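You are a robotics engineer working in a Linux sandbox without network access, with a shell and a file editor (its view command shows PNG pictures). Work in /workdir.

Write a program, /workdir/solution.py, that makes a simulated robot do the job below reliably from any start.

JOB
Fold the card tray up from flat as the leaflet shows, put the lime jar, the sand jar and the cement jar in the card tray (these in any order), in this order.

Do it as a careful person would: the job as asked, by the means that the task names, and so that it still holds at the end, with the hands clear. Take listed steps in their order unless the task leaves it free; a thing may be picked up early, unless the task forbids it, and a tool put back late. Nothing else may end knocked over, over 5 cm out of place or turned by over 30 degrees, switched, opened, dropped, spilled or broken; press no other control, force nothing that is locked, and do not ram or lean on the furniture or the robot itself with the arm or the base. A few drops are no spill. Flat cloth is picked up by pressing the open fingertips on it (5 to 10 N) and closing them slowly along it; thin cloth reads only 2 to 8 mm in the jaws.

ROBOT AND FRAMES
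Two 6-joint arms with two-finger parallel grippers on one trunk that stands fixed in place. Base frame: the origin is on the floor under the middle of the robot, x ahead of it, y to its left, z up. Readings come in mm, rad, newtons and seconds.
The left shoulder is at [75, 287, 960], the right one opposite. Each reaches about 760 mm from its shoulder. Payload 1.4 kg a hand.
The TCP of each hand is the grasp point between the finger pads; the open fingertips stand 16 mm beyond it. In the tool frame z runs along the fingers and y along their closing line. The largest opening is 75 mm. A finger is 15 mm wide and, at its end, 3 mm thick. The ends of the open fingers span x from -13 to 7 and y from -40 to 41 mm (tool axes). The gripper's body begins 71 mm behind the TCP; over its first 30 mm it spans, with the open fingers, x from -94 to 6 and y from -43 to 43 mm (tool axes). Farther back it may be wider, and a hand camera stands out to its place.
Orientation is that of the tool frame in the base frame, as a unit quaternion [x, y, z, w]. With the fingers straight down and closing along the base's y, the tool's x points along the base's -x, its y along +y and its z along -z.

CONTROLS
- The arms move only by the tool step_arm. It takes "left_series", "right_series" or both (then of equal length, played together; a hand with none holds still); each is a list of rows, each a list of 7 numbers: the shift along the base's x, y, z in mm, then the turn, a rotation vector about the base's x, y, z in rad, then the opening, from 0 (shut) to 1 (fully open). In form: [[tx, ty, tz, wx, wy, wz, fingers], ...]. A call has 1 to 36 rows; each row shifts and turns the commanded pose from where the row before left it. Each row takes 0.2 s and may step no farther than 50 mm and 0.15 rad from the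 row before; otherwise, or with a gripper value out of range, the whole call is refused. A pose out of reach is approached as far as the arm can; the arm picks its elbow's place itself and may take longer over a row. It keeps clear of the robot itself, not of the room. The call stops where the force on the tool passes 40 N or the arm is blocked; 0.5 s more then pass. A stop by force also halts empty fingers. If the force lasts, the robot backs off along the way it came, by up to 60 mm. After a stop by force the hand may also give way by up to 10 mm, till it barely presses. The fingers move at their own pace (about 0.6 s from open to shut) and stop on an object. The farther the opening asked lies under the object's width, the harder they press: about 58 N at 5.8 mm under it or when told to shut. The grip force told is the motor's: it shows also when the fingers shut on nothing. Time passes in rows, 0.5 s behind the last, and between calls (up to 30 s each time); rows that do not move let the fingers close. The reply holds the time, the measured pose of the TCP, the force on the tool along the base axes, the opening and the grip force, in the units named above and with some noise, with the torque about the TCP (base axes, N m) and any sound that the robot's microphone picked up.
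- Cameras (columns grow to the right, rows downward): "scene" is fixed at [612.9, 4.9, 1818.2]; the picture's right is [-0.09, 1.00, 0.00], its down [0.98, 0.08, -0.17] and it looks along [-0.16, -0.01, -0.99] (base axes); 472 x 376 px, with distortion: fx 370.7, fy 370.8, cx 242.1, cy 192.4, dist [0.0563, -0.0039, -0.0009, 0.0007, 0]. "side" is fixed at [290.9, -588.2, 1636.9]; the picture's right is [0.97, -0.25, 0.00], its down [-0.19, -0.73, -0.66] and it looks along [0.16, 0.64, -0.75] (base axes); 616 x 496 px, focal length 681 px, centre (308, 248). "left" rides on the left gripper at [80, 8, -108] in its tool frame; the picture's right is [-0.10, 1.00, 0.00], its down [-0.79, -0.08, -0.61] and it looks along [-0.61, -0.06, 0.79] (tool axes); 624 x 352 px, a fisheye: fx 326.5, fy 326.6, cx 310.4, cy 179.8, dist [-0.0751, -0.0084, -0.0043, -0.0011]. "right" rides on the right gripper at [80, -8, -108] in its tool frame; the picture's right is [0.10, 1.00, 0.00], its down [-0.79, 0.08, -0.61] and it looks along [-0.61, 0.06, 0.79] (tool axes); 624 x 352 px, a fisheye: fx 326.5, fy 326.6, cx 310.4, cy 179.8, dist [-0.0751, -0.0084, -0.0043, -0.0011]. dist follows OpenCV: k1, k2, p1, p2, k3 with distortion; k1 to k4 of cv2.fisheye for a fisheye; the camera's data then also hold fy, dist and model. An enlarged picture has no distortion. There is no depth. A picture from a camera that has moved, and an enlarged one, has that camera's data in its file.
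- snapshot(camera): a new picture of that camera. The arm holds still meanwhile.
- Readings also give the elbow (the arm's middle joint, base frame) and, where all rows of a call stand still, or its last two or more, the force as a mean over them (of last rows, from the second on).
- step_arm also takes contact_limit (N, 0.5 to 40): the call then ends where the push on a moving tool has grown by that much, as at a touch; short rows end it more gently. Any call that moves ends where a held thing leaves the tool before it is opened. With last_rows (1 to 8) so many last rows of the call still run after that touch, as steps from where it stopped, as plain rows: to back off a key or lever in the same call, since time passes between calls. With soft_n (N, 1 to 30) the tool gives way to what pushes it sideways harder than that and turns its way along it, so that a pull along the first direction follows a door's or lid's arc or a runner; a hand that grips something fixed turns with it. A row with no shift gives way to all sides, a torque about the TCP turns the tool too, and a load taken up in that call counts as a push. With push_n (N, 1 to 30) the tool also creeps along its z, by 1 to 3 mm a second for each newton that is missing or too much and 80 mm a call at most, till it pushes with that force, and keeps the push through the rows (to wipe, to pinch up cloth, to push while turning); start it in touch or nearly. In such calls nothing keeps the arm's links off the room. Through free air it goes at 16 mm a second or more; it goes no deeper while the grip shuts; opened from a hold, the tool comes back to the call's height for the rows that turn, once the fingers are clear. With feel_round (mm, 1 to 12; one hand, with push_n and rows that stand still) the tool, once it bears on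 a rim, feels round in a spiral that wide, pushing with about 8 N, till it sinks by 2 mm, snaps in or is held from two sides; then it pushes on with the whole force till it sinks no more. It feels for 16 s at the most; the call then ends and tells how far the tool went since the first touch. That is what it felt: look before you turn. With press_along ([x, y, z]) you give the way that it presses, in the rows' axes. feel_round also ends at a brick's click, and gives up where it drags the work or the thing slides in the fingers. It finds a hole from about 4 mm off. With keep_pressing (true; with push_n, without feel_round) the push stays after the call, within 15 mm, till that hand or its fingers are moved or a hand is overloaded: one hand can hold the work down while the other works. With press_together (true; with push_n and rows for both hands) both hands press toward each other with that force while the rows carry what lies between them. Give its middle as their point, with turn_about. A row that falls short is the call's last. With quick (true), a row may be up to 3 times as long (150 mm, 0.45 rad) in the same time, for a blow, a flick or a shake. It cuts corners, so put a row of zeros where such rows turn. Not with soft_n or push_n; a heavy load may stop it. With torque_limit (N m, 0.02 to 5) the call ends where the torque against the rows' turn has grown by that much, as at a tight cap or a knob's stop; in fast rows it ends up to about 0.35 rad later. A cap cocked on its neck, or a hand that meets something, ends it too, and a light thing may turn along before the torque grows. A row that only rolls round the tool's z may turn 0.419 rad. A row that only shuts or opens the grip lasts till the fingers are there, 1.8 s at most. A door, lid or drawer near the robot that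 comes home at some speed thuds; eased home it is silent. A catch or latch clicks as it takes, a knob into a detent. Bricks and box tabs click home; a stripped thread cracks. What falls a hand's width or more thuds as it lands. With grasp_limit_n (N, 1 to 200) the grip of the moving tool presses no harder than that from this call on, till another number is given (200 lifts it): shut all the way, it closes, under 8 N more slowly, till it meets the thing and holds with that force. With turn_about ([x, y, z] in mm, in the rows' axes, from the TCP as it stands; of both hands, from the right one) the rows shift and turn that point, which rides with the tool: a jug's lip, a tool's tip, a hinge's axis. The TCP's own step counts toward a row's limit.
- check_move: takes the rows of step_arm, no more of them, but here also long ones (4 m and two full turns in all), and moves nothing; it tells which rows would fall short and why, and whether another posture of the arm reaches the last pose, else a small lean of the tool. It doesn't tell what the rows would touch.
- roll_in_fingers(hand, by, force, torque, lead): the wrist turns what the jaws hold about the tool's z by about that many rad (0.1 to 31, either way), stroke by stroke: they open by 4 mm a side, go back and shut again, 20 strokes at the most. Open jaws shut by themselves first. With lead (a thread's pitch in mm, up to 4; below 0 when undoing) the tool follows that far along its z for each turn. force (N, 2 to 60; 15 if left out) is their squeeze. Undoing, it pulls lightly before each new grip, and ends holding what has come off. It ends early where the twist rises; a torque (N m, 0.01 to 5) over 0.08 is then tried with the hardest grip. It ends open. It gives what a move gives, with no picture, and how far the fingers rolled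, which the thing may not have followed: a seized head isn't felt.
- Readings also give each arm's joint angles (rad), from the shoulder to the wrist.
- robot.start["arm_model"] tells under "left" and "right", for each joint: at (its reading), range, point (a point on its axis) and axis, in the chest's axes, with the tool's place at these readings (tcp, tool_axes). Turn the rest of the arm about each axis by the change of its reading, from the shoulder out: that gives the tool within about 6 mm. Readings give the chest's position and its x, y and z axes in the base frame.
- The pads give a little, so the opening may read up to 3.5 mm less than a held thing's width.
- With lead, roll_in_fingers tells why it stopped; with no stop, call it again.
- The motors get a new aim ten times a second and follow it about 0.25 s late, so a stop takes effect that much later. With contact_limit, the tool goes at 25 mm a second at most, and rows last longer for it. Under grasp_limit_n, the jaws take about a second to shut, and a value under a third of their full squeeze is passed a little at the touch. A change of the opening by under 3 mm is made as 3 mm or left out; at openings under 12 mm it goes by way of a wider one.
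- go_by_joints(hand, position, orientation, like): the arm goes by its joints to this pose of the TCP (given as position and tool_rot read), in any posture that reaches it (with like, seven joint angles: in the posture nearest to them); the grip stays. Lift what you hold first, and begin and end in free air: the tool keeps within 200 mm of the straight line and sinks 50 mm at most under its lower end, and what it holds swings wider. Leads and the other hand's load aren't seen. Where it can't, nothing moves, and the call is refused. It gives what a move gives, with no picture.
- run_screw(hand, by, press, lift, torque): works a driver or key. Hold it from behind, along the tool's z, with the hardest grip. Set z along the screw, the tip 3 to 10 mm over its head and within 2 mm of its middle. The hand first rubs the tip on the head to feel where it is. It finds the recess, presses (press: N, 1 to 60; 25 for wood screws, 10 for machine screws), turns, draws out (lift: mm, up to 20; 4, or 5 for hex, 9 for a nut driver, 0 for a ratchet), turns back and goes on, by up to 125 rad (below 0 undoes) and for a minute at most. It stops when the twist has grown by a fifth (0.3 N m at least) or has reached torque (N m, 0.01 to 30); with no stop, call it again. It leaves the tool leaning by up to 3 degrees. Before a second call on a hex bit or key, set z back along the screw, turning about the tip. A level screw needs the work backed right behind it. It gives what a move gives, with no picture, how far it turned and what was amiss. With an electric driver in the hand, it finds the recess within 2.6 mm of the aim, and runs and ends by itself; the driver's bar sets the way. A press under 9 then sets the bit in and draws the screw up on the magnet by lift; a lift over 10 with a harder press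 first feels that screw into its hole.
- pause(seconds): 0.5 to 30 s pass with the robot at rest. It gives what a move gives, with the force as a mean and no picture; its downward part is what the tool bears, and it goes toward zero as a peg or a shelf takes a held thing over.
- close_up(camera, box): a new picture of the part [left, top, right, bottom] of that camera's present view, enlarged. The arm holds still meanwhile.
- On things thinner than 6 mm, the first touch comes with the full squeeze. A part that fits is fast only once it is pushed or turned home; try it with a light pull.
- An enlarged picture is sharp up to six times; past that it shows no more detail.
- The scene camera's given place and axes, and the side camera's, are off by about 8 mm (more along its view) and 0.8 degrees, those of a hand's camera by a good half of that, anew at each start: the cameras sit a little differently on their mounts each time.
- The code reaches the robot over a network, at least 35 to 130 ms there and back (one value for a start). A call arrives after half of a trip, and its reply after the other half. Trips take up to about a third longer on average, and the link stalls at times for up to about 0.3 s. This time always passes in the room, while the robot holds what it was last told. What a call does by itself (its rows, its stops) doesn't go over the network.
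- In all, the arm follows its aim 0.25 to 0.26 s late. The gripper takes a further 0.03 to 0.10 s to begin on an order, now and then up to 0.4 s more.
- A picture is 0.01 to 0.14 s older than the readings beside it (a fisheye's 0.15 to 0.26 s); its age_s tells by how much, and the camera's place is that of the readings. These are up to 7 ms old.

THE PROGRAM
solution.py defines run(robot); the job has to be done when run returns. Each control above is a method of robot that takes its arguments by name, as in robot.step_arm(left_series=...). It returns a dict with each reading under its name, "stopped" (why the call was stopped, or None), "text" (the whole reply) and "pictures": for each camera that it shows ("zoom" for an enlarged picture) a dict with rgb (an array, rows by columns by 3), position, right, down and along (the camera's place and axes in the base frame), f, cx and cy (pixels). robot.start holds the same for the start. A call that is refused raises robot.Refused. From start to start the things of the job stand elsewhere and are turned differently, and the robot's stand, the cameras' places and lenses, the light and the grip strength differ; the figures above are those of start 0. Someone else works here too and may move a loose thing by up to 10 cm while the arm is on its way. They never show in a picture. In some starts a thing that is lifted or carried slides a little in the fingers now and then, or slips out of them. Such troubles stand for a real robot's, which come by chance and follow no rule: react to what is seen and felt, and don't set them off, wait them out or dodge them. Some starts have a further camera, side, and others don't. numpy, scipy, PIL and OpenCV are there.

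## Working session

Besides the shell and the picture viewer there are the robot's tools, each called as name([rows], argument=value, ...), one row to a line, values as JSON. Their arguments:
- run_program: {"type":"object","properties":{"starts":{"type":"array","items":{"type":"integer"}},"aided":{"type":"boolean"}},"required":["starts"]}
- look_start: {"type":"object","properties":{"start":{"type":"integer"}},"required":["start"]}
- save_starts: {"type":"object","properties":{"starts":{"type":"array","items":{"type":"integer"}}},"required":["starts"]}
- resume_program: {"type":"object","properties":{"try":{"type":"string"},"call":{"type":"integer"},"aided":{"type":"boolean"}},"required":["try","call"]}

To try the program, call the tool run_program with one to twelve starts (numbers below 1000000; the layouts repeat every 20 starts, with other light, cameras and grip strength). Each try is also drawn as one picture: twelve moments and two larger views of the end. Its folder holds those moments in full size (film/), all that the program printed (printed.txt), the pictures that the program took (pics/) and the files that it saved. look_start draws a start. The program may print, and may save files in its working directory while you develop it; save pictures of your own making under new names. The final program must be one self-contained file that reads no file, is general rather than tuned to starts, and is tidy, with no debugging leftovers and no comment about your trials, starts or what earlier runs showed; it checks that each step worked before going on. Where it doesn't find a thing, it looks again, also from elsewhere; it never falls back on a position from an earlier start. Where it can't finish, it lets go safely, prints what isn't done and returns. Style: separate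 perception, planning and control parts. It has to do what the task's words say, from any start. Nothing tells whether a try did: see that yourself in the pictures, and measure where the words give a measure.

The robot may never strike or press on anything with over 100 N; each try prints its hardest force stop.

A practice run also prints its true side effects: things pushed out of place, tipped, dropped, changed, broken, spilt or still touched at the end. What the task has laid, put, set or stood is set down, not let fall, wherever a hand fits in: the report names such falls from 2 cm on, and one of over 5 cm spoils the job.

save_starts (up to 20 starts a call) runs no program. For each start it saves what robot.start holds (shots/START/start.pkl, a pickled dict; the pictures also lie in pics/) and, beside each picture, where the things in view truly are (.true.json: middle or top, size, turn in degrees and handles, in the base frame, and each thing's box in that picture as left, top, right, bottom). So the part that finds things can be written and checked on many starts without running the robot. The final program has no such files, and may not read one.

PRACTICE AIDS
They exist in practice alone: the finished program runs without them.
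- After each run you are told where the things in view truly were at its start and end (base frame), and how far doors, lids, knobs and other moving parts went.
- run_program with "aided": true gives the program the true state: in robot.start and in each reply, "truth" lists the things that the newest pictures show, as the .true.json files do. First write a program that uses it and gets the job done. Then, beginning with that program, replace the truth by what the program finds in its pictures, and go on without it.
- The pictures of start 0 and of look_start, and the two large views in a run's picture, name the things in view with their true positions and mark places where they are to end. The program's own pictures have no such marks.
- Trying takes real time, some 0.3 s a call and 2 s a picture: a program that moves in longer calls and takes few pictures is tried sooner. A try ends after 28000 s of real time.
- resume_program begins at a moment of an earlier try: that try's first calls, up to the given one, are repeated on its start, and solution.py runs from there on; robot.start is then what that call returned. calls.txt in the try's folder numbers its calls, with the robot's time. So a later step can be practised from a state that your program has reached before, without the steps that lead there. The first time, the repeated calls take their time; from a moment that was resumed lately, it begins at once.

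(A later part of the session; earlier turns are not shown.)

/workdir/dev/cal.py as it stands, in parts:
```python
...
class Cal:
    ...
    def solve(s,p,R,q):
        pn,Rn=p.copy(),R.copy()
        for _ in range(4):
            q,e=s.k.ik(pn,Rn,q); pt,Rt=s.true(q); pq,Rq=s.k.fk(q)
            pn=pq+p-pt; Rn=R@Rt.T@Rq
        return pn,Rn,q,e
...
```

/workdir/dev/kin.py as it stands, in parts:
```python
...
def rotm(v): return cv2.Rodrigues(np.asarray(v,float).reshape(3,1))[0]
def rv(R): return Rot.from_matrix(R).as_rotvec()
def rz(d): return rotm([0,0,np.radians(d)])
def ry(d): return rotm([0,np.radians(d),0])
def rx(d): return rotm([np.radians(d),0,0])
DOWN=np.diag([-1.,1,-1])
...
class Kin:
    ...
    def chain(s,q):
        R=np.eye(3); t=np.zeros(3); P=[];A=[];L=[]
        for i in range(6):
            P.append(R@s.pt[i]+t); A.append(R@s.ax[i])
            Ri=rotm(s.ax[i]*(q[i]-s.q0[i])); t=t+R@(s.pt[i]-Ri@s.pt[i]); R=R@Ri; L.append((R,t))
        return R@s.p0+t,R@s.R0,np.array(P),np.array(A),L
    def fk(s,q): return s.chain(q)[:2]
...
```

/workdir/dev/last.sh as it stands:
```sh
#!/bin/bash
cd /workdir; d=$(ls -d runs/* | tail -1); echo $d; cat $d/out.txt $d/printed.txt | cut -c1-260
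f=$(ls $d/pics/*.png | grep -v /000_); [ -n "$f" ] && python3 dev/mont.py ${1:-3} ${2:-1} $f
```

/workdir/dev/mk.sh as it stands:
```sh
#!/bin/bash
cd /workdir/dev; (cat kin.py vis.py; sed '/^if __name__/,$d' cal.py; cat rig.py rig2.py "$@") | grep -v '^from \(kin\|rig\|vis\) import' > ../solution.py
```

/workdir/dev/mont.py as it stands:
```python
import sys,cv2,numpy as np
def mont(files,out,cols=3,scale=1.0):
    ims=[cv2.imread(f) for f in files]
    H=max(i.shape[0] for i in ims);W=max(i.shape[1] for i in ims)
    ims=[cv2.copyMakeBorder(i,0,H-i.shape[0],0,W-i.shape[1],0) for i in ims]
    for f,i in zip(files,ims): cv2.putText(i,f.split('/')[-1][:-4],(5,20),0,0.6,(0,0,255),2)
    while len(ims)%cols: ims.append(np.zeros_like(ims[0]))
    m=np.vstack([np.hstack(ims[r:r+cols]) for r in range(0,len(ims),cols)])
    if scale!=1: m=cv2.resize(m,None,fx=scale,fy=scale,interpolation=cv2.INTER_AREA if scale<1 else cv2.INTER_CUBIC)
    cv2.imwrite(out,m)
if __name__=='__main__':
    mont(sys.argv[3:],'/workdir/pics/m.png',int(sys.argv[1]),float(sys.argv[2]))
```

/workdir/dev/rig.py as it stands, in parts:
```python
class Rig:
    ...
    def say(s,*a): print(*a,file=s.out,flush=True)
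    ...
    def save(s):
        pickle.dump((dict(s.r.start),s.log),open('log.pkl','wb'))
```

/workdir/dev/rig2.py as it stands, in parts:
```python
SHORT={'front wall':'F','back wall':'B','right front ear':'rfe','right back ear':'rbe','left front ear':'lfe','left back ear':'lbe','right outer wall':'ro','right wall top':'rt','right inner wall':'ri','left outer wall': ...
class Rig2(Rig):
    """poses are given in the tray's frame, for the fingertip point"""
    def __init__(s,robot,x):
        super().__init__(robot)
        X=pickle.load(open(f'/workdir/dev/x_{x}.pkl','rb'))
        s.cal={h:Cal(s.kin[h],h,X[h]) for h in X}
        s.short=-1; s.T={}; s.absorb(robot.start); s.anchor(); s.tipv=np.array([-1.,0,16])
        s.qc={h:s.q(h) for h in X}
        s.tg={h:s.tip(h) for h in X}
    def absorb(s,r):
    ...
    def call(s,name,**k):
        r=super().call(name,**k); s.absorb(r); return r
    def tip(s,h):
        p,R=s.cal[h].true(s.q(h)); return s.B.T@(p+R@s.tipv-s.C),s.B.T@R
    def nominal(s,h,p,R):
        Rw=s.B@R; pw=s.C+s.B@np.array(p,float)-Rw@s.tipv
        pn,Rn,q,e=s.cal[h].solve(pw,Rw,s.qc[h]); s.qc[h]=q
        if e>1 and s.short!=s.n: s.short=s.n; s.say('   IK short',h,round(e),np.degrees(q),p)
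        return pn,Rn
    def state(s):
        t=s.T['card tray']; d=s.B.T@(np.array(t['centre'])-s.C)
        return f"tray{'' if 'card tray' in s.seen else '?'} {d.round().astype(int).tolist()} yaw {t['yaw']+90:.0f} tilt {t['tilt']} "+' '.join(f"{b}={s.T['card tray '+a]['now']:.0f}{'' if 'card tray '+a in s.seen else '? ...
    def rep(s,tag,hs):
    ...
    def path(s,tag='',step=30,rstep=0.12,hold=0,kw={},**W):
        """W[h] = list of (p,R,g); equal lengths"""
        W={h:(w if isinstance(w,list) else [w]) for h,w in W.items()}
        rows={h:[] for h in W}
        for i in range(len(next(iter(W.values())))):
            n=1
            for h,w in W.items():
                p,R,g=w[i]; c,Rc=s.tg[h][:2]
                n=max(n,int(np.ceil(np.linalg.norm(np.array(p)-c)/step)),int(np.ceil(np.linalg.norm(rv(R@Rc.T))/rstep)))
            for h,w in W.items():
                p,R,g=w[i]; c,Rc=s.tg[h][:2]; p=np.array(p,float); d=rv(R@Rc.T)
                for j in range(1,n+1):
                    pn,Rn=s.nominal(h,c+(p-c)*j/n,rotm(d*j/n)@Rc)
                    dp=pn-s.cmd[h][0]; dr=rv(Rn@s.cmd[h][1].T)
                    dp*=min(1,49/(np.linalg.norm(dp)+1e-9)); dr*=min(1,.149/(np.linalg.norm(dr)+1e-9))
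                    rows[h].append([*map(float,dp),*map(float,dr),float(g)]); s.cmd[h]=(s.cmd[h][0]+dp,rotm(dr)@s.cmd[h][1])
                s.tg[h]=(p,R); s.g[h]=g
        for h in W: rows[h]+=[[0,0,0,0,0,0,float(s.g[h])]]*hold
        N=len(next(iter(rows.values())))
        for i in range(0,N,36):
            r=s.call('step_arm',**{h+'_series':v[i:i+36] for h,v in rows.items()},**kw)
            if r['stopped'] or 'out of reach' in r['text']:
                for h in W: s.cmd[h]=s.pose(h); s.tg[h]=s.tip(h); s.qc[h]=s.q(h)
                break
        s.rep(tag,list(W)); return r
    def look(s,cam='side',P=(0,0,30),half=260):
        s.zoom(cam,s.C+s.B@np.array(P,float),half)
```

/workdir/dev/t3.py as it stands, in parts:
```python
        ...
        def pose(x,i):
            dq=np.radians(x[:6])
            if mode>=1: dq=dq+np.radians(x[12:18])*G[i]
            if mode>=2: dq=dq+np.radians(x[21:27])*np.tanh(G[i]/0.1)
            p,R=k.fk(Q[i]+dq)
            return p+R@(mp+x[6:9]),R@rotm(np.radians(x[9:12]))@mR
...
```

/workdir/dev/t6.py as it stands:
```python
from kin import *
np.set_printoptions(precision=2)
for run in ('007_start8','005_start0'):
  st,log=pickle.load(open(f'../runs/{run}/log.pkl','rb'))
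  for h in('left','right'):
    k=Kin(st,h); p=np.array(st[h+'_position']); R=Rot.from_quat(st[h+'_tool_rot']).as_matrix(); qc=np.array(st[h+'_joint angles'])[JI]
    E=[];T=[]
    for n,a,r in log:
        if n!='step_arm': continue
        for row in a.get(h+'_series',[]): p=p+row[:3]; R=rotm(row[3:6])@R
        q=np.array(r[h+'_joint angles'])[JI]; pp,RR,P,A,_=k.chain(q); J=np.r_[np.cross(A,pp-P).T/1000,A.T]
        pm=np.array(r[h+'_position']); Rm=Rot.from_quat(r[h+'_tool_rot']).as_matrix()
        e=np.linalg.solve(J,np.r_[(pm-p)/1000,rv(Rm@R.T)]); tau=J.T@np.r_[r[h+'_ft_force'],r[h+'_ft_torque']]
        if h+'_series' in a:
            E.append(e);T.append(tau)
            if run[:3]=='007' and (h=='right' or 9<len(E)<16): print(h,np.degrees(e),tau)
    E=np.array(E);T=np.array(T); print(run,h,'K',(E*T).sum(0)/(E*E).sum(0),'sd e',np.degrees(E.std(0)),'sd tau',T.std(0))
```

```bash
cd /workdir/dev; cat > e5.py <<'E'
def run(robot):
    g=Rig2(robot,'start8')
    RL=rx(-15)@DOWN; RR=rx(40)@DOWN
    g.path('above',left=([60,120,150],RL,0),right=([-30,-200,160],RR,0))
    g.path('above',right=([0,-60,15],RR,0),left=([134,60,40],RL,0))
    for z in (5,0,-10,-20,-30,-40): g.path('hold',right=([0.15*z,-60+0.3*z,z],RR,0),hold=2)
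    for z in (15,5,0,-1): g.path('down',left=([133,60,z],RL,0),hold=2)
    g.call('snapshot',camera='left')
    for u in (126,120,114,108): g.path('in',left=([u,60,-1],RL,0),hold=2)
    g.look('side',(100,60,10),120)
    g.look()
    for a in (3,6,10,15,20,30,40,50,60):
        t=np.radians(a); g.path(f'arc{a}',left=([66.5+7+40*np.cos(t),60,53*np.sin(t)],RL,0),hold=1)
    g.look(); g.call('snapshot',camera='left')
    g.save()
E
./mk.sh e5.py; python3 dry.py 8
```

```text
(no output)
```

run_program(starts=[8], aided=true)

```text
start 8: the program ran to its end; ended at 29 s after 30 calls; force stops 0; side effects: keep box is still touched; picture: runs/008_start8/film.png
truly, at the start (base frame, mm): card tray middle [365.0, 180.0, 741.0], turned -90.0 degrees; lime jar middle [323.0, -140.0, 777.0], turned -90.0 degrees; card tray inside top [369.0, 180.0, 743.0], turned -90.0 degrees; sand jar middle [405.0, -140.0, 777.0], turned -90.0 degrees; cement jar middle [487.0, -140.0, 777.0], turned -90.0 degrees; jar tray middle [405.0, -140.0, 745.0], turned -90.0 degrees; card tray front wall middle [269.0, 180.0, 741.0], turned to 0.0 degrees (shut 90.0, open 0.0); card tray right inner wall middle [365.0, -22.0, 741.0], turned to 0.0 degrees (shut 90.0, open 0.0); card tray right front ear middle [271.0, 45.0, 741.0], turned to 0.0 degrees (shut 90.0, open 0.0); card tray right wall top middle [365.0, 10.0, 741.0], turned to 0.0 degrees (shut 90.0, open 0.0); card tray right outer wall middle [365.0, 42.0, 741.0], turned to 0.0 degrees (shut 90.0, open 0.0); card tray back wall middle [461.0, 180.0, 741.0], turned to 0.0 degrees (shut 90.0, open 0.0); card tray left front ear middle [271.0, 315.0, 741.0], turned to 0.0 degrees (shut 90.0, open 0.0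); card tray left outer wall middle [365.0, 318.0, 741.0], turned to 0.0 degrees (shut 90.0, open 0.0); card tray right back ear middle [459.0, 45.0, 741.0], turned to 0.0 degrees (shut 90.0, open 0.0); card tray left wall top middle [365.0, 350.0, 741.0], turned to 0.0 degrees (shut 90.0, open 0.0)
truly, at the end (base frame, mm): card tray middle [364.0, 188.0, 741.0], turned -89.0 degrees; lime jar middle [323.0, -140.0, 777.0], turned -90.0 degrees; card tray inside top [368.0, 188.0, 743.0], turned -89.0 degrees; sand jar middle [405.0, -140.0, 777.0], turned -90.0 degrees; cement jar middle [487.0, -140.0, 777.0], turned -90.0 degrees; card tray right outer wall middle [367.0, 50.0, 742.0], turned to 0.0 degrees (shut 90.0, open 0.0); card tray back wall middle [460.0, 190.0, 742.0], turned to 0.9 degrees (shut 90.0, open 0.0); card tray left back ear middle [455.0, 325.0, 742.0], turned to -0.0 degrees (shut 90.0, open 0.0); card tray right wall top middle [368.0, 18.0, 742.0], turned to -0.0 degrees (shut 90.0, open 0.0); card tray right back ear middle [461.0, 55.0, 742.0], turned to 0.0 degrees (shut 90.0, open 0.0); card tray right front ear middle [273.0, 51.0, 742.0], turned to 0.0 degrees (shut 90.0, open 0.0); card tray front wall middle [268.0, 186.0, 742.0], turned to 0.0 degrees (shut 90.0, open 0.0); card tray right inner wall middle [369.0, -14.0, 742.0], turned to -0.0 degrees (shut 90.0, open 0.0); card tray left outer wall middle [361.0, 325.0, 742.0], turned to 0.0 degrees (shut 90.0, open 0.0); card tray left wall top middle [360.0, 358.0, 742.0], turned to 0.0 degrees (shut 90.0, open 0.0); card tray left inner wall middle [360.0, 390.0, 742.0], turned to -0.0 degrees (shut 90.0, open 0.0)
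truly, parts that move: card tray front wall turns from 90 (shut) to 0 (open) degrees: 0 at the start, 0 to 0 on the way, 0 at the end; card tray right inner wall turns from 90 (shut) to 0 (open) degrees: 0 at the start, 0 to 0 on the way, -0 at the end; card tray right front ear turns from 90 (shut) to 0 (open) degrees: 0 at the start, 0 to 0 on the way, 0 at the end; card tray right wall top turns from 90 (shut) to 0 (open) degrees: 0 at the start, 0 to 0 on the way, -0 at the end; card tray right outer wall turns from 90 (shut) to 0 (open) degrees: 0 at the start, 0 to 0 on the way, 0 at the end; card tray back wall turns from 90 (shut) to 0 (open) degrees: 0 at the start, 0 to 3 on the way, 0.9 at the end; card tray left front ear turns from 90 (shut) to 0 (open) degrees: 0 at the start, 0 to 0 on the way, 0 at the end; card tray left outer wall turns from 90 (shut) to 0 (open) degrees: 0 at the start, 0 to 0 on the way, 0 at the end
```

```bash
cd /workdir; dev/last.sh 3 0.7
```

```text
runs/008_start8
1 above  l [ 58.5 120.7 150. ] e[-1.7  0.8  0.4] F[-6.  -1.7 -1.5] w0 r [ -29.9 -199.7  162.3] e[0.4 0.2 2.8] F[2.5 2.4 0.9] w0 | tray [0, 0, 1] yaw 0 tilt 0  
2 above  r [  0.1 -62.5  16.9] e[-0.1 -2.2  1.8] F[-3.  -3.2  1. ] w0 l [134.   61.4  41.6] e[-0.2  1.9  1.4] F[-5.6 -0.6  0.6] w0 | tray [0, 0, 1] yaw 0 tilt 0  
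3 hold  r [  0.3 -60.2   6.5] e[-0.  -1.6  1.7] F[-2.5 -0.1  1.5] w0 | tray [0, 0, 1] yaw 0 tilt 0  
4 hold  r [  1.5 -58.8   5.1] e[2.1 1.4 6. ] F[-0.8 -0.6  0.7] w0 | tray [0, 1, 1] yaw 0 tilt 0  
5 hold  r [  3.7 -56.7   5.7] e[ 5.2  6.  15.5] F[-3.  -2.   2.9] w0 | tray [1, 3, 1] yaw 0 tilt 0  
6 hold  r [  3.4 -54.5   4.3] e[ 7.  11.2 24.1] F[-0.3 -1.5  4.7] w0 | tray [1, 6, 1] yaw 0 tilt 0  
7 hold  r [  3.8 -53.3   3.1] e[ 9.1 15.5 33.3] F[-0.8 -2.   8.7] w0 | tray [1, 7, 1] yaw 0 tilt 0  
8 hold  r [  4.6 -50.7   3.3] e[11.2 20.5 42.5] F[-0.6 -2.6  9.3] w0 | tray [1, 7, 1] yaw 0 tilt 0  
9 down  l [134.5  61.3  18.4] e[1.3 1.7 3. ] F[0.9 1.  0.9] w0 | tray [1, 7, 1] yaw 0 tilt 0  
10 down  l [135.2  61.1   8.3] e[2.  0.8 3.5] F[0.2 0.2 0.2] w0 | tray [1, 7, 1] yaw 0 tilt 0  
11 down  l [135.1  61.1   3.4] e[1.6 1.3 3. ] F[0.1 0.2 0.1] w0 | tray [1, 7, 1] yaw 0 tilt 0  
12 down  l [135.2  61.1   2.9] e[1.9 1.1 3.6] F[0.  0.4 0.3] w0 | tray [1, 7, 1] yaw 0 tilt 0  
14 in  l [133.7  60.3   1.4] e[7.5 1.  2.7] F[ 3.6 -0.1  0.9] w0 | tray [1, 7, 1] yaw 0 tilt 0  
15 in  l [133.6  60.3   2.1] e[12.3  0.8  3.3] F[4.1 0.2 1. ] w0 | tray [1, 7, 1] yaw 0 tilt 0  
16 in  l [132.4  60.3   1.6] e[17.6  0.9  3.6] F[ 4.8 -0.5 -0.1] w0 | tray [1, 7, 1] yaw 0 tilt 0  
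17 in  l [132.3  60.4   2.2] e[23.1  1.1  3.9] F[6.4 0.5 0.5] w0 | tray [1, 7, 1] yaw 0 tilt 0  
20 arc3  l [130.8  61.5   4.1] e[16.5  1.8  2. ] F[-1.   0.3 -0.7] w0 | tray [1, 8, 1] yaw 1 tilt 0 B=2 
21 arc6  l [130.3  61.7   4.6] e[16.4  1.8  0.3] F[-0.3  0.5  0.6] w0 | tray [0, 8, 1] yaw 1 tilt 0 B=3 
22 arc10  l [130.5  62.    5.8] e[16.5  2.2 -3. ] F[ 1.6  0.3 -1.9] w0 | tray [0, 8, 1] yaw 1 tilt 0 B=3 
23 arc15  l [116.   62.8   9.6] e[ 3.8  3.2 -3.6] F[ 2.3  0.3 -1.3] w0 | tray [-1, 8, 1] yaw 1 tilt 0 B=1 
24 arc20  l [112.7  62.1  14.4] e[ 1.1  2.5 -3.6] F[ 1.4  0.  -0.3] w0 | tray [-1, 8, 1] yaw 1 tilt 0 B=1 
25 arc30  l [110.5  62.6  23.8] e[ 1.8  2.5 -2.7] F[ 1.5  0.5 -1. ] w0 | tray [-1, 8, 1] yaw 1 tilt 0 B=1 
26 arc40  l [106.1  62.8  31.4] e[ 1.4  2.9 -2.9] F[ 2.5 -0.1 -0.3] w0 | tray [-1, 8, 1] yaw 1 tilt 0 B=1 
27 arc50  l [100.8  62.1  38.2] e[ 1.4  2.3 -2.3] F[ 2.6  0.8 -0.7] w0 | tray [-1, 8, 1] yaw 1 tilt 0 B=1 
28 arc60  l [94.4 62.4 43.2] e[ 1.1  2.8 -2.4] F[ 1.7  0.4 -1.1] w0 | tray [-1, 8, 1] yaw 1 tilt 0 B=1 
```

View /workdir/pics/m.png

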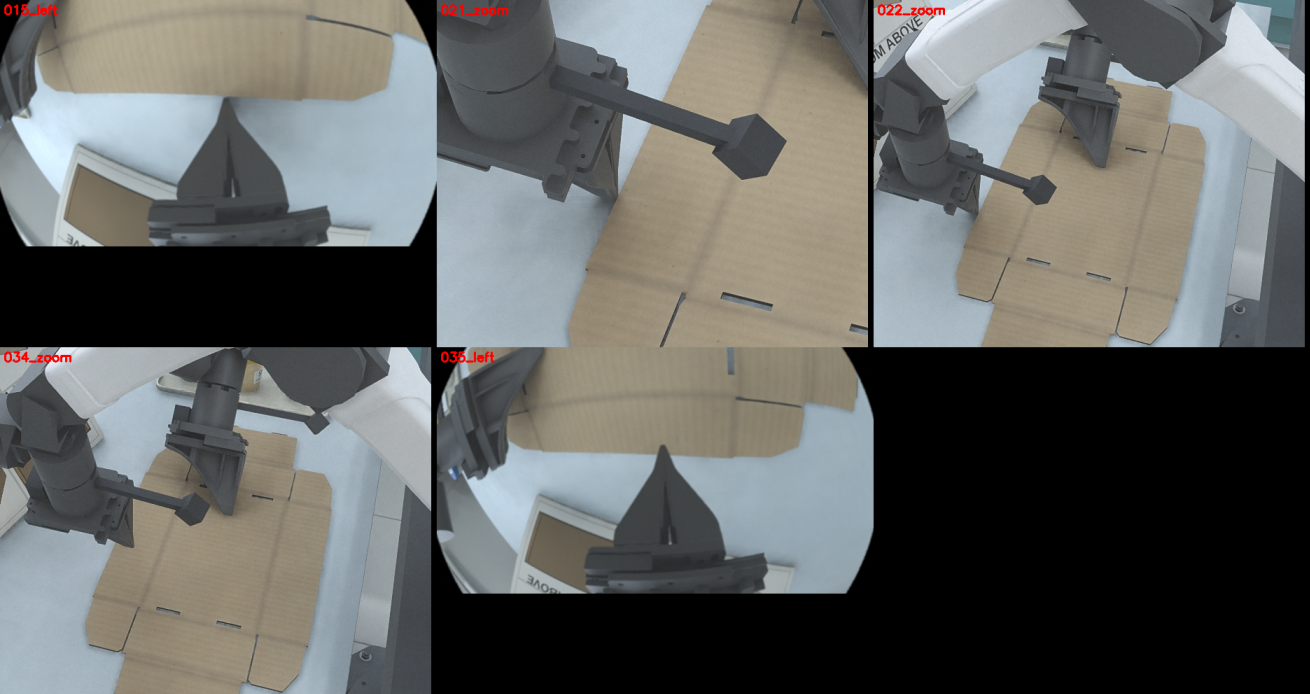

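```bash
cd /workdir/dev; sed -i "s/('007_start8','005_start0')/('008_start8',)/; s/if run\[:3\]=='007' and (h=='right' or 9<len(E)<16)/if (h=='right' or 5<len(E)<16)/" t6.py; python3 t6.py; python3 - <<'E'
import pickle
st,log=pickle.load(open('/workdir/runs/008_start8/log.pkl','rb'))
print(log[7][2]['text'])
E
```

```text
left [-0.14 -0.43 -0.11  0.11  0.03  0.1 ] [-0.19 -0.1  -0.04  0.03  0.04  0.  ]
left [-0.14  0.02 -0.86 -0.52  0.04  0.12] [-0.19 -1.07 -1.41 -0.79  0.03  0.04]
left [-0.1  -0.12 -0.85 -1.56  0.15  0.09] [-0.3  -1.22 -1.63 -0.92  0.03 -0.02]
left [-0.12 -0.18 -0.84 -2.78  0.16  0.13] [-0.04 -0.87 -1.66 -1.08 -0.01  0.01]
left [-0.19 -0.06 -1.08 -3.8   0.03 -0.  ] [-0.58 -1.54 -2.48 -1.55  0.1  -0.03]
left [-0.19 -0.42  0.02 -3.61  0.27  0.08] [-0.06  0.4   0.42  0.14  0.04 -0.06]
left [-0.15 -0.17 -0.05 -3.67  0.39  0.09] [-0.19 -0.26 -0.08  0.01  0.05 -0.04]
left [-0.15  0.31 -0.16 -3.93  0.5   0.06] [-0.29  0.38 -0.27 -0.5   0.07  0.01]
left [-0.21  0.62 -0.45 -0.68  0.62  0.03] [-0.25  0.03 -0.62 -0.63  0.2  -0.05]
left [-0.13  0.58 -0.3  -0.25  0.62  0.15] [-0.11 -0.18 -0.47 -0.37  0.08  0.01]
008_start8 left K [ 56.84  -2.53 107.15  10.57  12.07  -9.09] sd e [0.05 0.42 0.39 1.57 0.23 0.06] sd tau [0.28 0.6  1.03 0.69 0.1  0.05]
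right [ 0.18 -0.37 -0.39  0.53  0.5  -0.15] [-0.03 -0.45 -1.21 -0.67  0.05  0.09]
right [-0.2  -0.43  0.29  0.36 -0.16 -0.43] [ 0.33  0.32  1.24  0.74 -0.32 -0.13]
right [-0.18 -0.38  0.32  0.13 -0.25 -0.35] [ 1.04 -0.31  0.31  0.28 -0.46  0.03]
right [-0.09 -0.58 -0.29  0.36 -0.22 -0.24] [ 0.18 -0.12  0.19  0.16 -0.16 -0.  ]
right [-0.11 -1.29 -0.63  0.   -0.87  0.21] [ 0.65 -0.76  0.41  0.37 -0.53 -0.03]
right [-0.1  -1.69 -1.18 -0.39 -2.04  0.38] [-0.33 -1.99 -0.79 -0.12 -0.38  0.11]
right [-0.18 -2.27 -1.44 -0.93 -3.19  0.78] [-0.25 -3.79 -1.61 -0.35 -0.86  0.22]
right [-0.21 -2.68 -1.79 -1.91 -4.45  1.21] [-0.51 -4.08 -1.73 -0.43 -0.93  0.25]
008_start8 right K [-45.45  78.17  53.14  13.13  13.48  11.75] sd e [0.12 0.86 0.73 0.77 1.62 0.55] sd tau [0.49 1.6  1.01 0.44 0.31 0.12]
t: 11.2
left_position: [499.1, 245.4, 796.6]
left_tool_rot: [0.019, 0.989, -0.141, 0.032]
left_ft_force: [-2.5, 0.2, -0.1]
left_mean force: [-2.59, 0.22, 0.4]
left_ft_torque: [0.01, 0.01, -0.03]
left_width: 0.0
left_finger_force: 38.5
left_joint angles: [0.019, 0.927, 0.0, 1.23, 0.918, 1.286, -0.009]
left_elbow: [291.2, 295.8, 1118.0]
right_position: [366.7, 123.7, 755.3]
right_tool_rot: [-0.004, 0.919, 0.395, 0.01]
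right_ft_force: [-0.6, -2.6, 9.3]
right_mean force: [-0.14, -2.21, 9.52]
right_ft_torque: [0.03, 0.07, 0.03]
right_width: 0.0
right_finger_force: 34.8
right_joint angles: [0.716, 0.977, 0.0, 1.609, -0.061, 1.004, 0.892]
right_elbow: [240.2, -143.0, 1108.0]
right joints allow a turn about the tool's z of: [1.047, -2.967]
chest position: [-0.0, -0.3, 959.9]
chest axes: [[1.0, 0.0, 0.0001], [0.0, 1.0, 0.0001], [-0.0001, -0.0001, 1.0]]
```

```bash
cd /workdir/dev; python3 - <<'E'
s=open('rig2.py').read()
s=s.replace("def nominal(s,h,p,R):","def nominal(s,h,p,R,F=np.zeros(3)):")
s=s.replace("""        return pn,Rn
""","""        if np.any(F):
            pp,RR,P,A,_=s.kin[h].chain(q); tau=np.cross(A,pp+RR@s.tipv-P)@(s.B@F)/1000
            pn,Rn=s.kin[h].fk(q+tau/KP+np.radians(FLEX)*tau)
        return pn,Rn
""")
s=s.replace("class Rig2","KP=np.array([80,80,80,10,10,10.]); FLEX=np.array([.1,.1,.2,.4,.4,.1])\nclass Rig2")
s=s.replace("s.tg={h:s.tip(h) for h in X}","s.tg={h:s.tip(h) for h in X}; s.F={h:np.zeros(3) for h in X}")
s=s.replace("""                p,R,g=w[i]; c,Rc=s.tg[h][:2]
                n=max(n,""","""                p,R,g=w[i][:3]; c,Rc=s.tg[h][:2]; F=np.array(w[i][3] if len(w[i])>3 else [0,0,0.])
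                n=max(n,int(np.ceil(np.linalg.norm(F-s.F[h])/2.5)),""")
s=s.replace("p,R,g=w[i]; c,Rc=s.tg[h][:2]; p=np","p,R,g=w[i][:3]; F=np.array(w[i][3] if len(w[i])>3 else [0,0,0.]); c,Rc=s.tg[h][:2]; p=np")
s=s.replace("rotm(d*j/n)@Rc)","rotm(d*j/n)@Rc,s.F[h]+(F-s.F[h])*j/n)")
s=s.replace("s.tg[h]=(p,R); s.g[h]=g","s.tg[h]=(p,R); s.g[h]=g; s.F[h]=F")
s=s.replace("s.qc[h]=s.q(h)\n","s.qc[h]=s.q(h); s.F[h]=np.zeros(3)\n")
s=s.replace("""o+=f" {h[0]} {p} e{s.pose(h)[0]-s.cmd[h][0]} F{s.B.T@s.last[h+'_ft_force']} w{s.last[h+'_width']:.0f}\"""",
 """o+=f" {h[0]} {p} d{p-s.tg[h][0]} Fs{s.spring(h)} F{-s.B.T@s.last[h+'_ft_force']} w{s.last[h+'_width']:.0f}\"""")
s=s.replace("    def state(s):","""    def spring(s,h):
        q=s.q(h); pp,RR,P,A,_=s.kin[h].chain(q); pm,Rm=s.pose(h)
        dq=np.linalg.solve(np.r_[np.cross(A,pp-P).T,A.T],np.r_[s.cmd[h][0]-pm,rv(s.cmd[h][1]@Rm.T)])
        J=np.cross(A,pp+RR@s.tipv-P)/1000; w=1/np.array([.5,.5,.5,.12,.12,.08])
        return s.B.T@np.linalg.lstsq(J*w[:,None],KP*dq*w,rcond=None)[0]
    def state(s):""")
open('rig2.py','w').write(s)
E
cat > e6.py <<'E'
def run(robot):
    g=Rig2(robot,'start8')
    RL=rx(-10)@ry(12)@DOWN; RR=rx(40)@DOWN
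    g.path('above',left=([40,120,130],RL,0),right=([-30,-200,160],RR,0))
    g.path('above',right=([0,-60,12],RR,0),left=([134,60,20],RL,0))
    for f in (1,4,8,12): g.path('hold',right=([0,-60,5],RR,0,[0,0,-f]),hold=2)
    for z in (5,-1): g.path('down',left=([133,60,z],RL,0),hold=2)
    for f in (2,4,6): g.path('in',left=([130,60,1],RL,0,[-f,0,-.5]),hold=2)
    for a in (2,4,6,8,10,15,20,30,40,50,60,70,80,90):
        t=np.radians(a); f=6 if a<20 else 3 if a<50 else 1
        g.path(f'arc{a}',left=([66.5+6+58*np.cos(t),60,1+58*np.sin(t)],RL,0,[-f*np.cos(t),0,-f*np.sin(t)]),hold=1)
        if a==20: g.look()
    g.look(); g.call('snapshot',camera='left')
    for u in (80,90,100,110,120,130): g.path('back',left=([u,60,45],RL,0),hold=1)
    g.look()
    g.save()
E
./mk.sh e6.py; python3 dry.py 8
```

```text
(no output)
```

run_program(starts=[8], aided=true)

```text
start 8: the program ran to its end; ended at 35 s after 35 calls; force stops 0; side effects: keep box is still touched; picture: runs/009_start8/film.png
truly, at the start (base frame, mm): card tray middle [365.0, 180.0, 741.0], turned -90.0 degrees; lime jar middle [323.0, -140.0, 777.0], turned -90.0 degrees; card tray inside top [369.0, 180.0, 743.0], turned -90.0 degrees; sand jar middle [405.0, -140.0, 777.0], turned -90.0 degrees; cement jar middle [487.0, -140.0, 777.0], turned -90.0 degrees; jar tray middle [405.0, -140.0, 745.0], turned -90.0 degrees; card tray front wall middle [269.0, 180.0, 741.0], turned to 0.0 degrees (shut 90.0, open 0.0); card tray right inner wall middle [365.0, -22.0, 741.0], turned to 0.0 degrees (shut 90.0, open 0.0); card tray right front ear middle [271.0, 45.0, 741.0], turned to 0.0 degrees (shut 90.0, open 0.0); card tray right wall top middle [365.0, 10.0, 741.0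], turned to 0.0 degrees (shut 90.0, open 0.0); card tray right outer wall middle [365.0, 42.0, 741.0], turned to 0.0 degrees (shut 90.0, open 0.0); card tray back wall middle [461.0, 180.0, 741.0], turned to 0.0 degrees (shut 90.0, open 0.0); card tray left front ear middle [271.0, 315.0, 741.0], turned to 0.0 degrees (shut 90.0, open 0.0); card tray left outer wall middle [365.0, 318.0, 741.0], turned to 0.0 degrees (shut 90.0, open 0.0); card tray right back ear middle [459.0, 45.0, 741.0], turned to 0.0 degrees (shut 90.0, open 0.0); card tray left wall top middle [365.0, 350.0, 741.0], turned to 0.0 degrees (shut 90.0, open 0.0)
truly, at the end (base frame, mm): card tray middle [364.0, 180.0, 741.0], turned -90.0 degrees; lime jar middle [323.0, -140.0, 777.0], turned -90.0 degrees; card tray inside top [368.0, 180.0, 743.0], turned -90.0 degrees; sand jar middle [405.0, -140.0, 777.0], turned -90.0 degrees; cement jar middle [487.0, -140.0, 777.0], turned -90.0 degrees; card tray right outer wall middle [365.0, 43.0, 742.0], turned to 0.1 degrees (shut 90.0, open 0.0); card tray back wall middle [460.0, 181.0, 741.0], turned to 0.0 degrees (shut 90.0, open 0.0); card tray right wall top middle [365.0, 10.0, 742.0], turned to -0.0 degrees (shut 90.0, open 0.0); card tray left back ear middle [458.0, 315.0, 742.0], turned to 0.1 degrees (shut 90.0, open 0.0); card tray right back ear middle [459.0, 46.0, 742.0], turned to 0.1 degrees (shut 90.0, open 0.0); card tray right front ear middle [271.0, 45.0, 742.0], turned to 0.0 degrees (shut 90.0, open 0.0); card tray front wall middle [269.0, 180.0, 742.0], turned to 0.1 degrees (shut 90.0, open 0.0); card tray right inner wall middle [366.0, -22.0, 742.0], turned to -0.0 degrees (shut 90.0, open 0.0); card tray left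 outer wall middle [363.0, 318.0, 742.0], turned to 0.0 degrees (shut 90.0, open 0.0); card tray left wall top middle [363.0, 350.0, 742.0], turned to -0.0 degrees (shut 90.0, open 0.0); card tray left inner wall middle [363.0, 382.0, 742.0], turned to -0.0 degrees (shut 90.0, open 0.0)
truly, parts that move: card tray front wall turns from 90 (shut) to 0 (open) degrees: 0 at the start, 0 to 0.1 on the way, 0.1 at the end; card tray right inner wall turns from 90 (shut) to 0 (open) degrees: 0 at the start, 0 to 0 on the way, -0 at the end; card tray right front ear turns from 90 (shut) to 0 (open) degrees: 0 at the start, 0 to 0 on the way, 0 at the end; card tray right wall top turns from 90 (shut) to 0 (open) degrees: 0 at the start, 0 to 0 on the way, -0 at the end; card tray right outer wall turns from 90 (shut) to 0 (open) degrees: 0 at the start, 0 to 0.1 on the way, 0.1 at the end; card tray back wall turns from 90 (shut) to 0 (open) degrees: 0 at the start, 0 to 0 on the way, 0 at the end; card tray left front ear turns from 90 (shut) to 0 (open) degrees: 0 at the start, 0 to 0 on the way, 0 at the end; card tray left outer wall turns from 90 (shut) to 0 (open) degrees: 0 at the start, 0 to 0 on the way, 0 at the end
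```

```bash
cd /workdir; dev/last.sh 2 0.7
```

```text
runs/009_start8
1 above  l [ 39.4 120.6 129.8] d[-0.6  0.6 -0.2] Fs[-0.2 -0.1 -0. ] F[ 3.7  0.7 -0.3] w0 r [ -29.  -198.5  162.8] d[1.  1.5 2.8] Fs[-0.2  0.5 -0.6] F[ 3.1  0.6 -1.2] w0 | tray [0, 0, 1] yaw 0 tilt 0  
2 above  r [  0.9 -63.2  12.5] d[ 0.9 -3.2  0.5] Fs[-0.1  1.3 -1.1] F[0.9 0.9 0. ] w0 l [135.7  62.4  18.8] d[ 1.7  2.4 -1.2] Fs[-0.4 -0.4  0.5] F[10.2  0.3 -0.5] w0 | tray [0, 0, 1] yaw 0 tilt 0  
3 hold  r [  0.8 -61.8   5.2] d[ 0.8 -1.8  0.2] Fs[-0.1  0.7 -1.6] F[-0.3  0.  -1.7] w0 | tray [0, 0, 1] yaw 0 tilt 0  
4 hold  r [  0.9 -62.4   4. ] d[ 0.9 -2.4 -1. ] Fs[-0.3  0.3 -4.3] F[-1.4  0.6 -5.6] w0 | tray [0, 0, 1] yaw 0 tilt 0  
5 hold  r [  0.5 -63.6   2.2] d[ 0.5 -3.6 -2.8] Fs[-0.6 -0.7 -7.6] F[-0.5  0.3 -9.8] w0 | tray [0, 0, 1] yaw 0 tilt 0  
6 hold  r [  0.3 -63.9   1.9] d[ 0.3 -3.9 -3.1] Fs[-0.9 -3.  -9.7] F[ -1.4  -0.4 -13.7] w0 | tray [0, 0, 1] yaw 0 tilt 0  
7 down  l [135.2  61.8   8.2] d[2.2 1.8 3.2] Fs[-0.3 -0.5 -1.2] F[-2.4  0.2 -1. ] w0 | tray [0, 0, 1] yaw 0 tilt 0  
8 down  l [134.4  61.8   2.8] d[1.4 1.8 3.8] Fs[-0.2 -0.4 -1.2] F[ 1.4 -0.8 -0.6] w0 | tray [0, 0, 1] yaw 0 tilt 0  
9 in  l [125.   61.6   4.5] d[-5.   1.6  3.5] Fs[-1.5 -0.4 -1.6] F[-5.8 -0.9 -1.9] w0 | tray [0, 0, 1] yaw 0 tilt 0 F=0 rbe=0 lbe=0 
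10 in  l [106.7  62.2   7.9] d[-23.3   2.2   6.9] Fs[-1.5 -0.5 -2.1] F[-2.4 -0.4 -0.4] w0 | tray [-1, 0, 1] yaw 0 tilt 0 F=0 rbe=0 lbe=0 ro=0 
11 in  l [85.9 62.1  6.4] d[-44.1   2.1   5.4] Fs[-0.6 -0.2 -0.4] F[-2.3  0.1  0.1] w0 | tray [-1, 0, 1] yaw 0 tilt 0 F=0 rbe=0 lbe=0 ro=0 
12 arc2  l [84.5 61.5  9.3] d[-46.    1.5   6.3] Fs[-0.3 -0.2 -0.3] F[ 7.4 -0.4 -1. ] w0 | tray [-1, 0, 1] yaw 0 tilt 0 F=0 rbe=0 lbe=0 ro=0 
13 arc4  l [86.  62.5 10. ] d[-44.3   2.5   5. ] Fs[-0.4 -0.2 -0.2] F[-9.6  1.   2. ] w0 | tray [-1, 0, 1] yaw 0 tilt 0 F=0 rbe=0 lbe=0 ro=0 
14 arc6  l [85.9 62.5 10.5] d[-44.3   2.5   3.5] Fs[-0.2 -0.2  0.1] F[-7.6 -0.3  1.4] w0 | tray [-1, 0, 1] yaw 0 tilt 0 F=0 rbe=0 lbe=0 ro=0 
15 arc8  l [85.4 61.4  9.9] d[-44.6   1.4   0.8] Fs[-0.1  0.1  0.6] F[0.6 0.5 0.8] w0 | tray [-1, 0, 1] yaw 0 tilt 0 F=0 rbe=0 lbe=0 ro=0 
16 arc10  l [85.8 61.4 10.6] d[-43.8   1.4  -0.5] Fs[0.1 0.1 0.9] F[ 1.5 -0.4  1.4] w0 | tray [-1, 0, 1] yaw 0 tilt 0 F=0 rbe=0 lbe=0 ro=0 
17 arc15  l [83.2 62.1 13.9] d[-45.3   2.1  -2.1] Fs[0.3 0.  0.8] F[-0.6  0.   0.7] w0 | tray [-1, 0, 1] yaw 0 tilt 0 F=0 rbe=0 lbe=0 ro=0 
18 arc20  l [101.9  61.8  17.3] d[-25.1   1.8  -3.5] Fs[0.8 0.  0.7] F[ 2.  -0.7  1. ] w0 | tray [-1, 0, 1] yaw 0 tilt 0 F=0 rbe=0 lbe=0 ro=0 
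20 arc30  l [100.6  61.1  26.4] d[-22.1   1.1  -3.6] Fs[0.4 0.1 0.4] F[-4.   0.4  0.3] w0 | tray [-1, 0, 1] yaw 0 tilt 0 F=0 rbe=0 lbe=0 ro=0 
21 arc40  l [97.1 62.6 31.7] d[-19.8   2.6  -6.6] Fs[ 0.3 -0.   0.5] F[ 1.   0.8 -0.2] w0 | tray [-1, 0, 1] yaw 0 tilt 0 F=0 rbe=0 lbe=0 ro=0 
22 arc50  l [102.7  61.3  41.8] d[-7.1  1.3 -3.6] Fs[ 0.5 -0.1  0.3] F[-4.5  0.1  0. ] w0 | tray [-1, 0, 1] yaw 0 tilt 0 F=0 rbe=0 lbe=0 ro=0 
23 arc60  l [96.4 61.3 47.2] d[-5.1  1.3 -4. ] Fs[ 0.5 -0.1  0.5] F[-3.7 -1.1  0.3] w0 | tray [-1, 0, 1] yaw 0 tilt 0 F=0 rbe=0 lbe=0 ro=0 
24 arc70  l [88.6 61.9 50.9] d[-3.7  1.9 -4.6] Fs[ 0.4 -0.1  0.5] F[-3.   0.1 -0.2] w0 | tray [-1, 0, 1] yaw 0 tilt 0 F=0 rbe=0 lbe=0 ro=0 
25 arc80  l [80.2 61.7 53.3] d[-2.4  1.7 -4.9] Fs[ 0.4 -0.1  0.5] F[-2.  -0.6  1.2] w0 | tray [-1, 0, 1] yaw 0 tilt 0 F=0 rbe=0 lbe=0 ro=0 
26 arc90  l [71.9 62.3 55. ] d[-0.6  2.3 -4. ] Fs[ 0.3 -0.2  0.3] F[-3.2 -0.4  0.6] w0 | tray [-1, 0, 1] yaw 0 tilt 0 F=0 rbe=0 lbe=0 ro=0 
29 back  l [78.9 61.8 48.1] d[-1.1  1.8  3.1] Fs[-0.  -0.5 -1.2] F[ 2.9  0.5 -0.6] w0 | tray [-1, 0, 1] yaw 0 tilt 0 F=0 rbe=0 lbe=0 ro=0 
30 back  l [90.  61.1 46.6] d[-0.   1.1  1.6] Fs[-0.2 -0.3 -0.4] F[ 2.9 -0.7 -0.6] w0 | tray [-1, 0, 1] yaw 0 tilt 0 F=0 rbe=0 lbe=0 ro=0 
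31 back  l [100.7  60.3  46.1] d[0.7 0.3 1.1] Fs[-0.2 -0.3 -0.5] F[ 3.6 -0.8 -0.8] w0 | tray [-1, 0, 1] yaw 0 tilt 0 F=0 rbe=0 lbe=0 ro=0 
32 back  l [111.2  60.   47.1] d[1.2 0.  2.1] Fs[-0.1 -0.2 -0.9] F[ 7.6 -0.7  0.1] w0 | tray [-1, 0, 1] yaw 0 tilt 0 F=0 rbe=0 lbe=0 ro=0 
33 back  l [121.2  60.6  46.7] d[1.2 0.6 1.7] Fs[-0.1 -0.2 -0.5] F[ 5.  -0.4  0.1] w0 | tray [-1, 0, 1] yaw 0 tilt 0 F=0 rbe=0 lbe=0 ro=0 
34 back  l [131.4  59.9  46.3] d[ 1.4 -0.1  1.3] Fs[-0.2 -0.1 -0.4] F[11.4  0.1  0.3] w0 | tray [-1, 0, 1] yaw 0 tilt 0 F=0 rbe=0 lbe=0 ro=0 
```

View /workdir/pics/m.png

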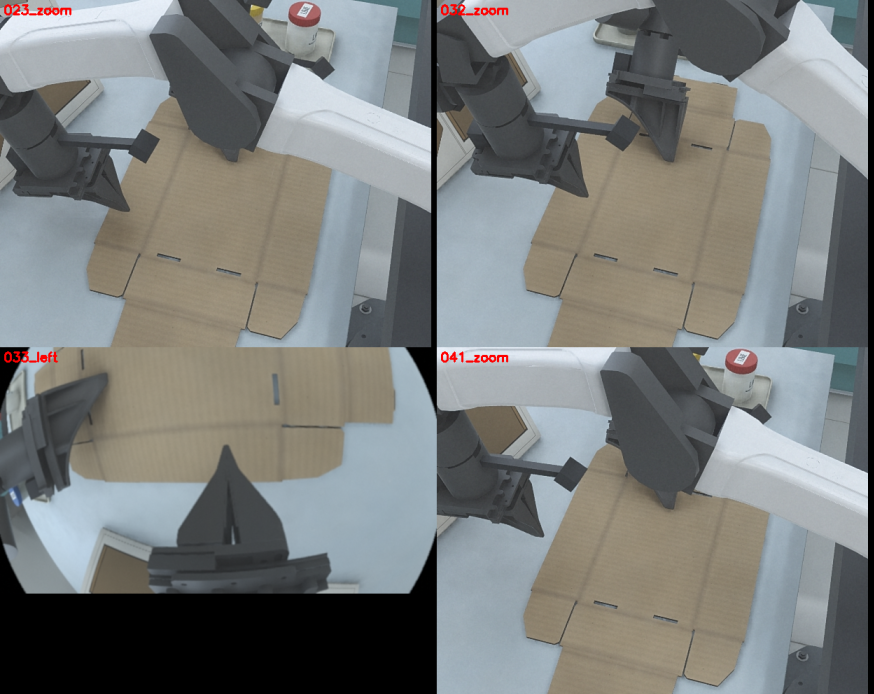

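```bash
cd /workdir/dev; cat >> rig2.py <<'E'
def quiet(g):
    g.rep_=g.rep; g.rep=lambda tag,hs: g.rep_(tag,hs) if tag else None
def ang(g,n): return g.T['card tray '+n]['now']
E
sed -i "s/s.T\['card tray '+a\]\['now'\]!=0)/abs(s.T['card tray '+a]['now'])>=0.5)/" rig2.py
cat > e7.py <<'E'
def run(robot):
    g=Rig2(robot,'start8'); quiet(g)
    RR=rx(40)@DOWN
    g.path('',left=([40,120,130],DOWN,0),right=([-30,-200,160],RR,0))
    g.path('',right=([0,-60,12],RR,0))
    g.path('',right=([0,-60,5],RR,0,[0,0,-2]),hold=2)
    g.path('hold',right=([0,-60,5],RR,0,[0,0,-12]),hold=2)
    V=[('closed x',rx(-10)@DOWN,0,[6,0,16]),
       ('closed x lean',rx(-10)@ry(12)@DOWN,0,[6,0,16]),
       ('closed y',ry(10)@rz(-90)@DOWN,0,[-1,-3,16]),
       ('pad',ry(8)@rz(-90)@DOWN,1,[-1,37.5,16])]
    for name,R,w,tv in V:
        g.say('==',name)
        g.tipv=np.array([-1.,0,16]); g.tg['left']=g.tip('left')
        g.path('',left=([110,70,60],R,w),hold=2)
        g.tipv=np.array(tv,float); g.tg['left']=g.tip('left')
        g.path('',left=([129,70,12],R,w),hold=1)
        g.path('touch',left=([127,70,0],R,w,[0,0,-2]),hold=2)
        for f in (2,4,6): g.path('in' if f==6 else '',left=([124.4,70,0],R,w,[-f,0,-1.5]),hold=1)
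        ok=True
        for fz in (0,1,2,3,4,5):
            g.path(f'up{fz}',left=([124.4,70,0],R,w,[-6,0,fz]),hold=1)
            p=g.tip('left')[0]
            if p[2]>ang(g,'back wall')+9: ok=False; break
            if ang(g,'back wall')>15: break
        if ok: break
        g.path('',left=([110,70,40],R,w),hold=1)
    g.look()
    g.save()
E
./mk.sh e7.py; python3 dry.py 8
```

```text
(no output)
```

run_program(starts=[8], aided=true)

```text
start 8: the program ran to its end; ended at 56 s after 49 calls; force stops 0; side effects: keep box is still touched; keep box back is still touched; picture: runs/010_start8/film.png
truly, at the start (base frame, mm): card tray middle [365.0, 180.0, 741.0], turned -90.0 degrees; lime jar middle [323.0, -140.0, 777.0], turned -90.0 degrees; card tray inside top [369.0, 180.0, 743.0], turned -90.0 degrees; sand jar middle [405.0, -140.0, 777.0], turned -90.0 degrees; cement jar middle [487.0, -140.0, 777.0], turned -90.0 degrees; jar tray middle [405.0, -140.0, 745.0], turned -90.0 degrees; card tray front wall middle [269.0, 180.0, 741.0], turned to 0.0 degrees (shut 90.0, open 0.0); card tray right inner wall middle [365.0, -22.0, 741.0], turned to 0.0 degrees (shut 90.0, open 0.0); card tray right front ear middle [271.0, 45.0, 741.0], turned to 0.0 degrees (shut 90.0, open 0.0); card tray right wall top middle [365.0, 10.0, 741.0], turned to 0.0 degrees (shut 90.0, open 0.0); card tray right outer wall middle [365.0, 42.0, 741.0], turned to 0.0 degrees (shut 90.0, open 0.0); card tray back wall middle [461.0, 180.0, 741.0], turned to 0.0 degrees (shut 90.0, open 0.0); card tray left front ear middle [271.0, 315.0, 741.0], turned to 0.0 degrees (shut 90.0, open 0.0); card tray left outer wall middle [365.0, 318.0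, 741.0], turned to 0.0 degrees (shut 90.0, open 0.0); card tray right back ear middle [459.0, 45.0, 741.0], turned to 0.0 degrees (shut 90.0, open 0.0); card tray left wall top middle [365.0, 350.0, 741.0], turned to 0.0 degrees (shut 90.0, open 0.0)
truly, at the end (base frame, mm): card tray middle [347.0, 178.0, 741.0], turned -81.0 degrees; lime jar middle [323.0, -140.0, 777.0], turned -90.0 degrees; card tray inside top [351.0, 179.0, 743.0], turned -81.0 degrees; sand jar middle [405.0, -140.0, 777.0], turned -90.0 degrees; cement jar middle [487.0, -140.0, 777.0], turned -90.0 degrees; card tray right outer wall middle [369.0, 43.0, 742.0], turned to 0.1 degrees (shut 90.0, open 0.0); card tray back wall middle [442.0, 194.0, 742.0], turned to 0.4 degrees (shut 90.0, open 0.0); card tray left back ear middle [419.0, 326.0, 742.0], turned to 0.3 degrees (shut 90.0, open 0.0); card tray right wall top middle [374.0, 11.0, 742.0], turned to -0.0 degrees (shut 90.0, open 0.0); card tray right front ear middle [275.0, 31.0, 742.0], turned to 0.0 degrees (shut 90.0, open 0.0); card tray right back ear middle [461.0, 60.0, 742.0], turned to 0.2 degrees (shut 90.0, open 0.0); card tray front wall middle [253.0, 163.0, 742.0], turned to 0.2 degrees (shut 90.0, open 0.0); card tray left outer wall middle [326.0, 314.0, 742.0], turned to 0.2 degrees (shut 90.0, open 0.0); card tray right inner wall middle [379.0, -21.0, 742.0], turned to -0.0 degrees (shut 90.0, open 0.0); card tray left wall top middle [320.0, 346.0, 742.0], turned to -0.0 degrees (shut 90.0, open 0.0); card tray left inner wall middle [315.0, 378.0, 742.0], turned to -0.0 degrees (shut 90.0, open 0.0)
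truly, parts that move: card tray front wall turns from 90 (shut) to 0 (open) degrees: 0 at the start, 0 to 0.2 on the way, 0.2 at the end; card tray right inner wall turns from 90 (shut) to 0 (open) degrees: 0 at the start, 0 to 0 on the way, -0 at the end; card tray right front ear turns from 90 (shut) to 0 (open) degrees: 0 at the start, 0 to 0 on the way, 0 at the end; card tray right wall top turns from 90 (shut) to 0 (open) degrees: 0 at the start, 0 to 0 on the way, -0 at the end; card tray right outer wall turns from 90 (shut) to 0 (open) degrees: 0 at the start, 0 to 0.1 on the way, 0.1 at the end; card tray back wall turns from 90 (shut) to 0 (open) degrees: 0 at the start, 0 to 0.4 on the way, 0.4 at the end; card tray left front ear turns from 90 (shut) to 0 (open) degrees: 0 at the start, 0 to 0 on the way, 0 at the end; card tray left outer wall turns from 90 (shut) to 0 (open) degrees: 0 at the start, 0 to 0.2 on the way, 0.2 at the end
```

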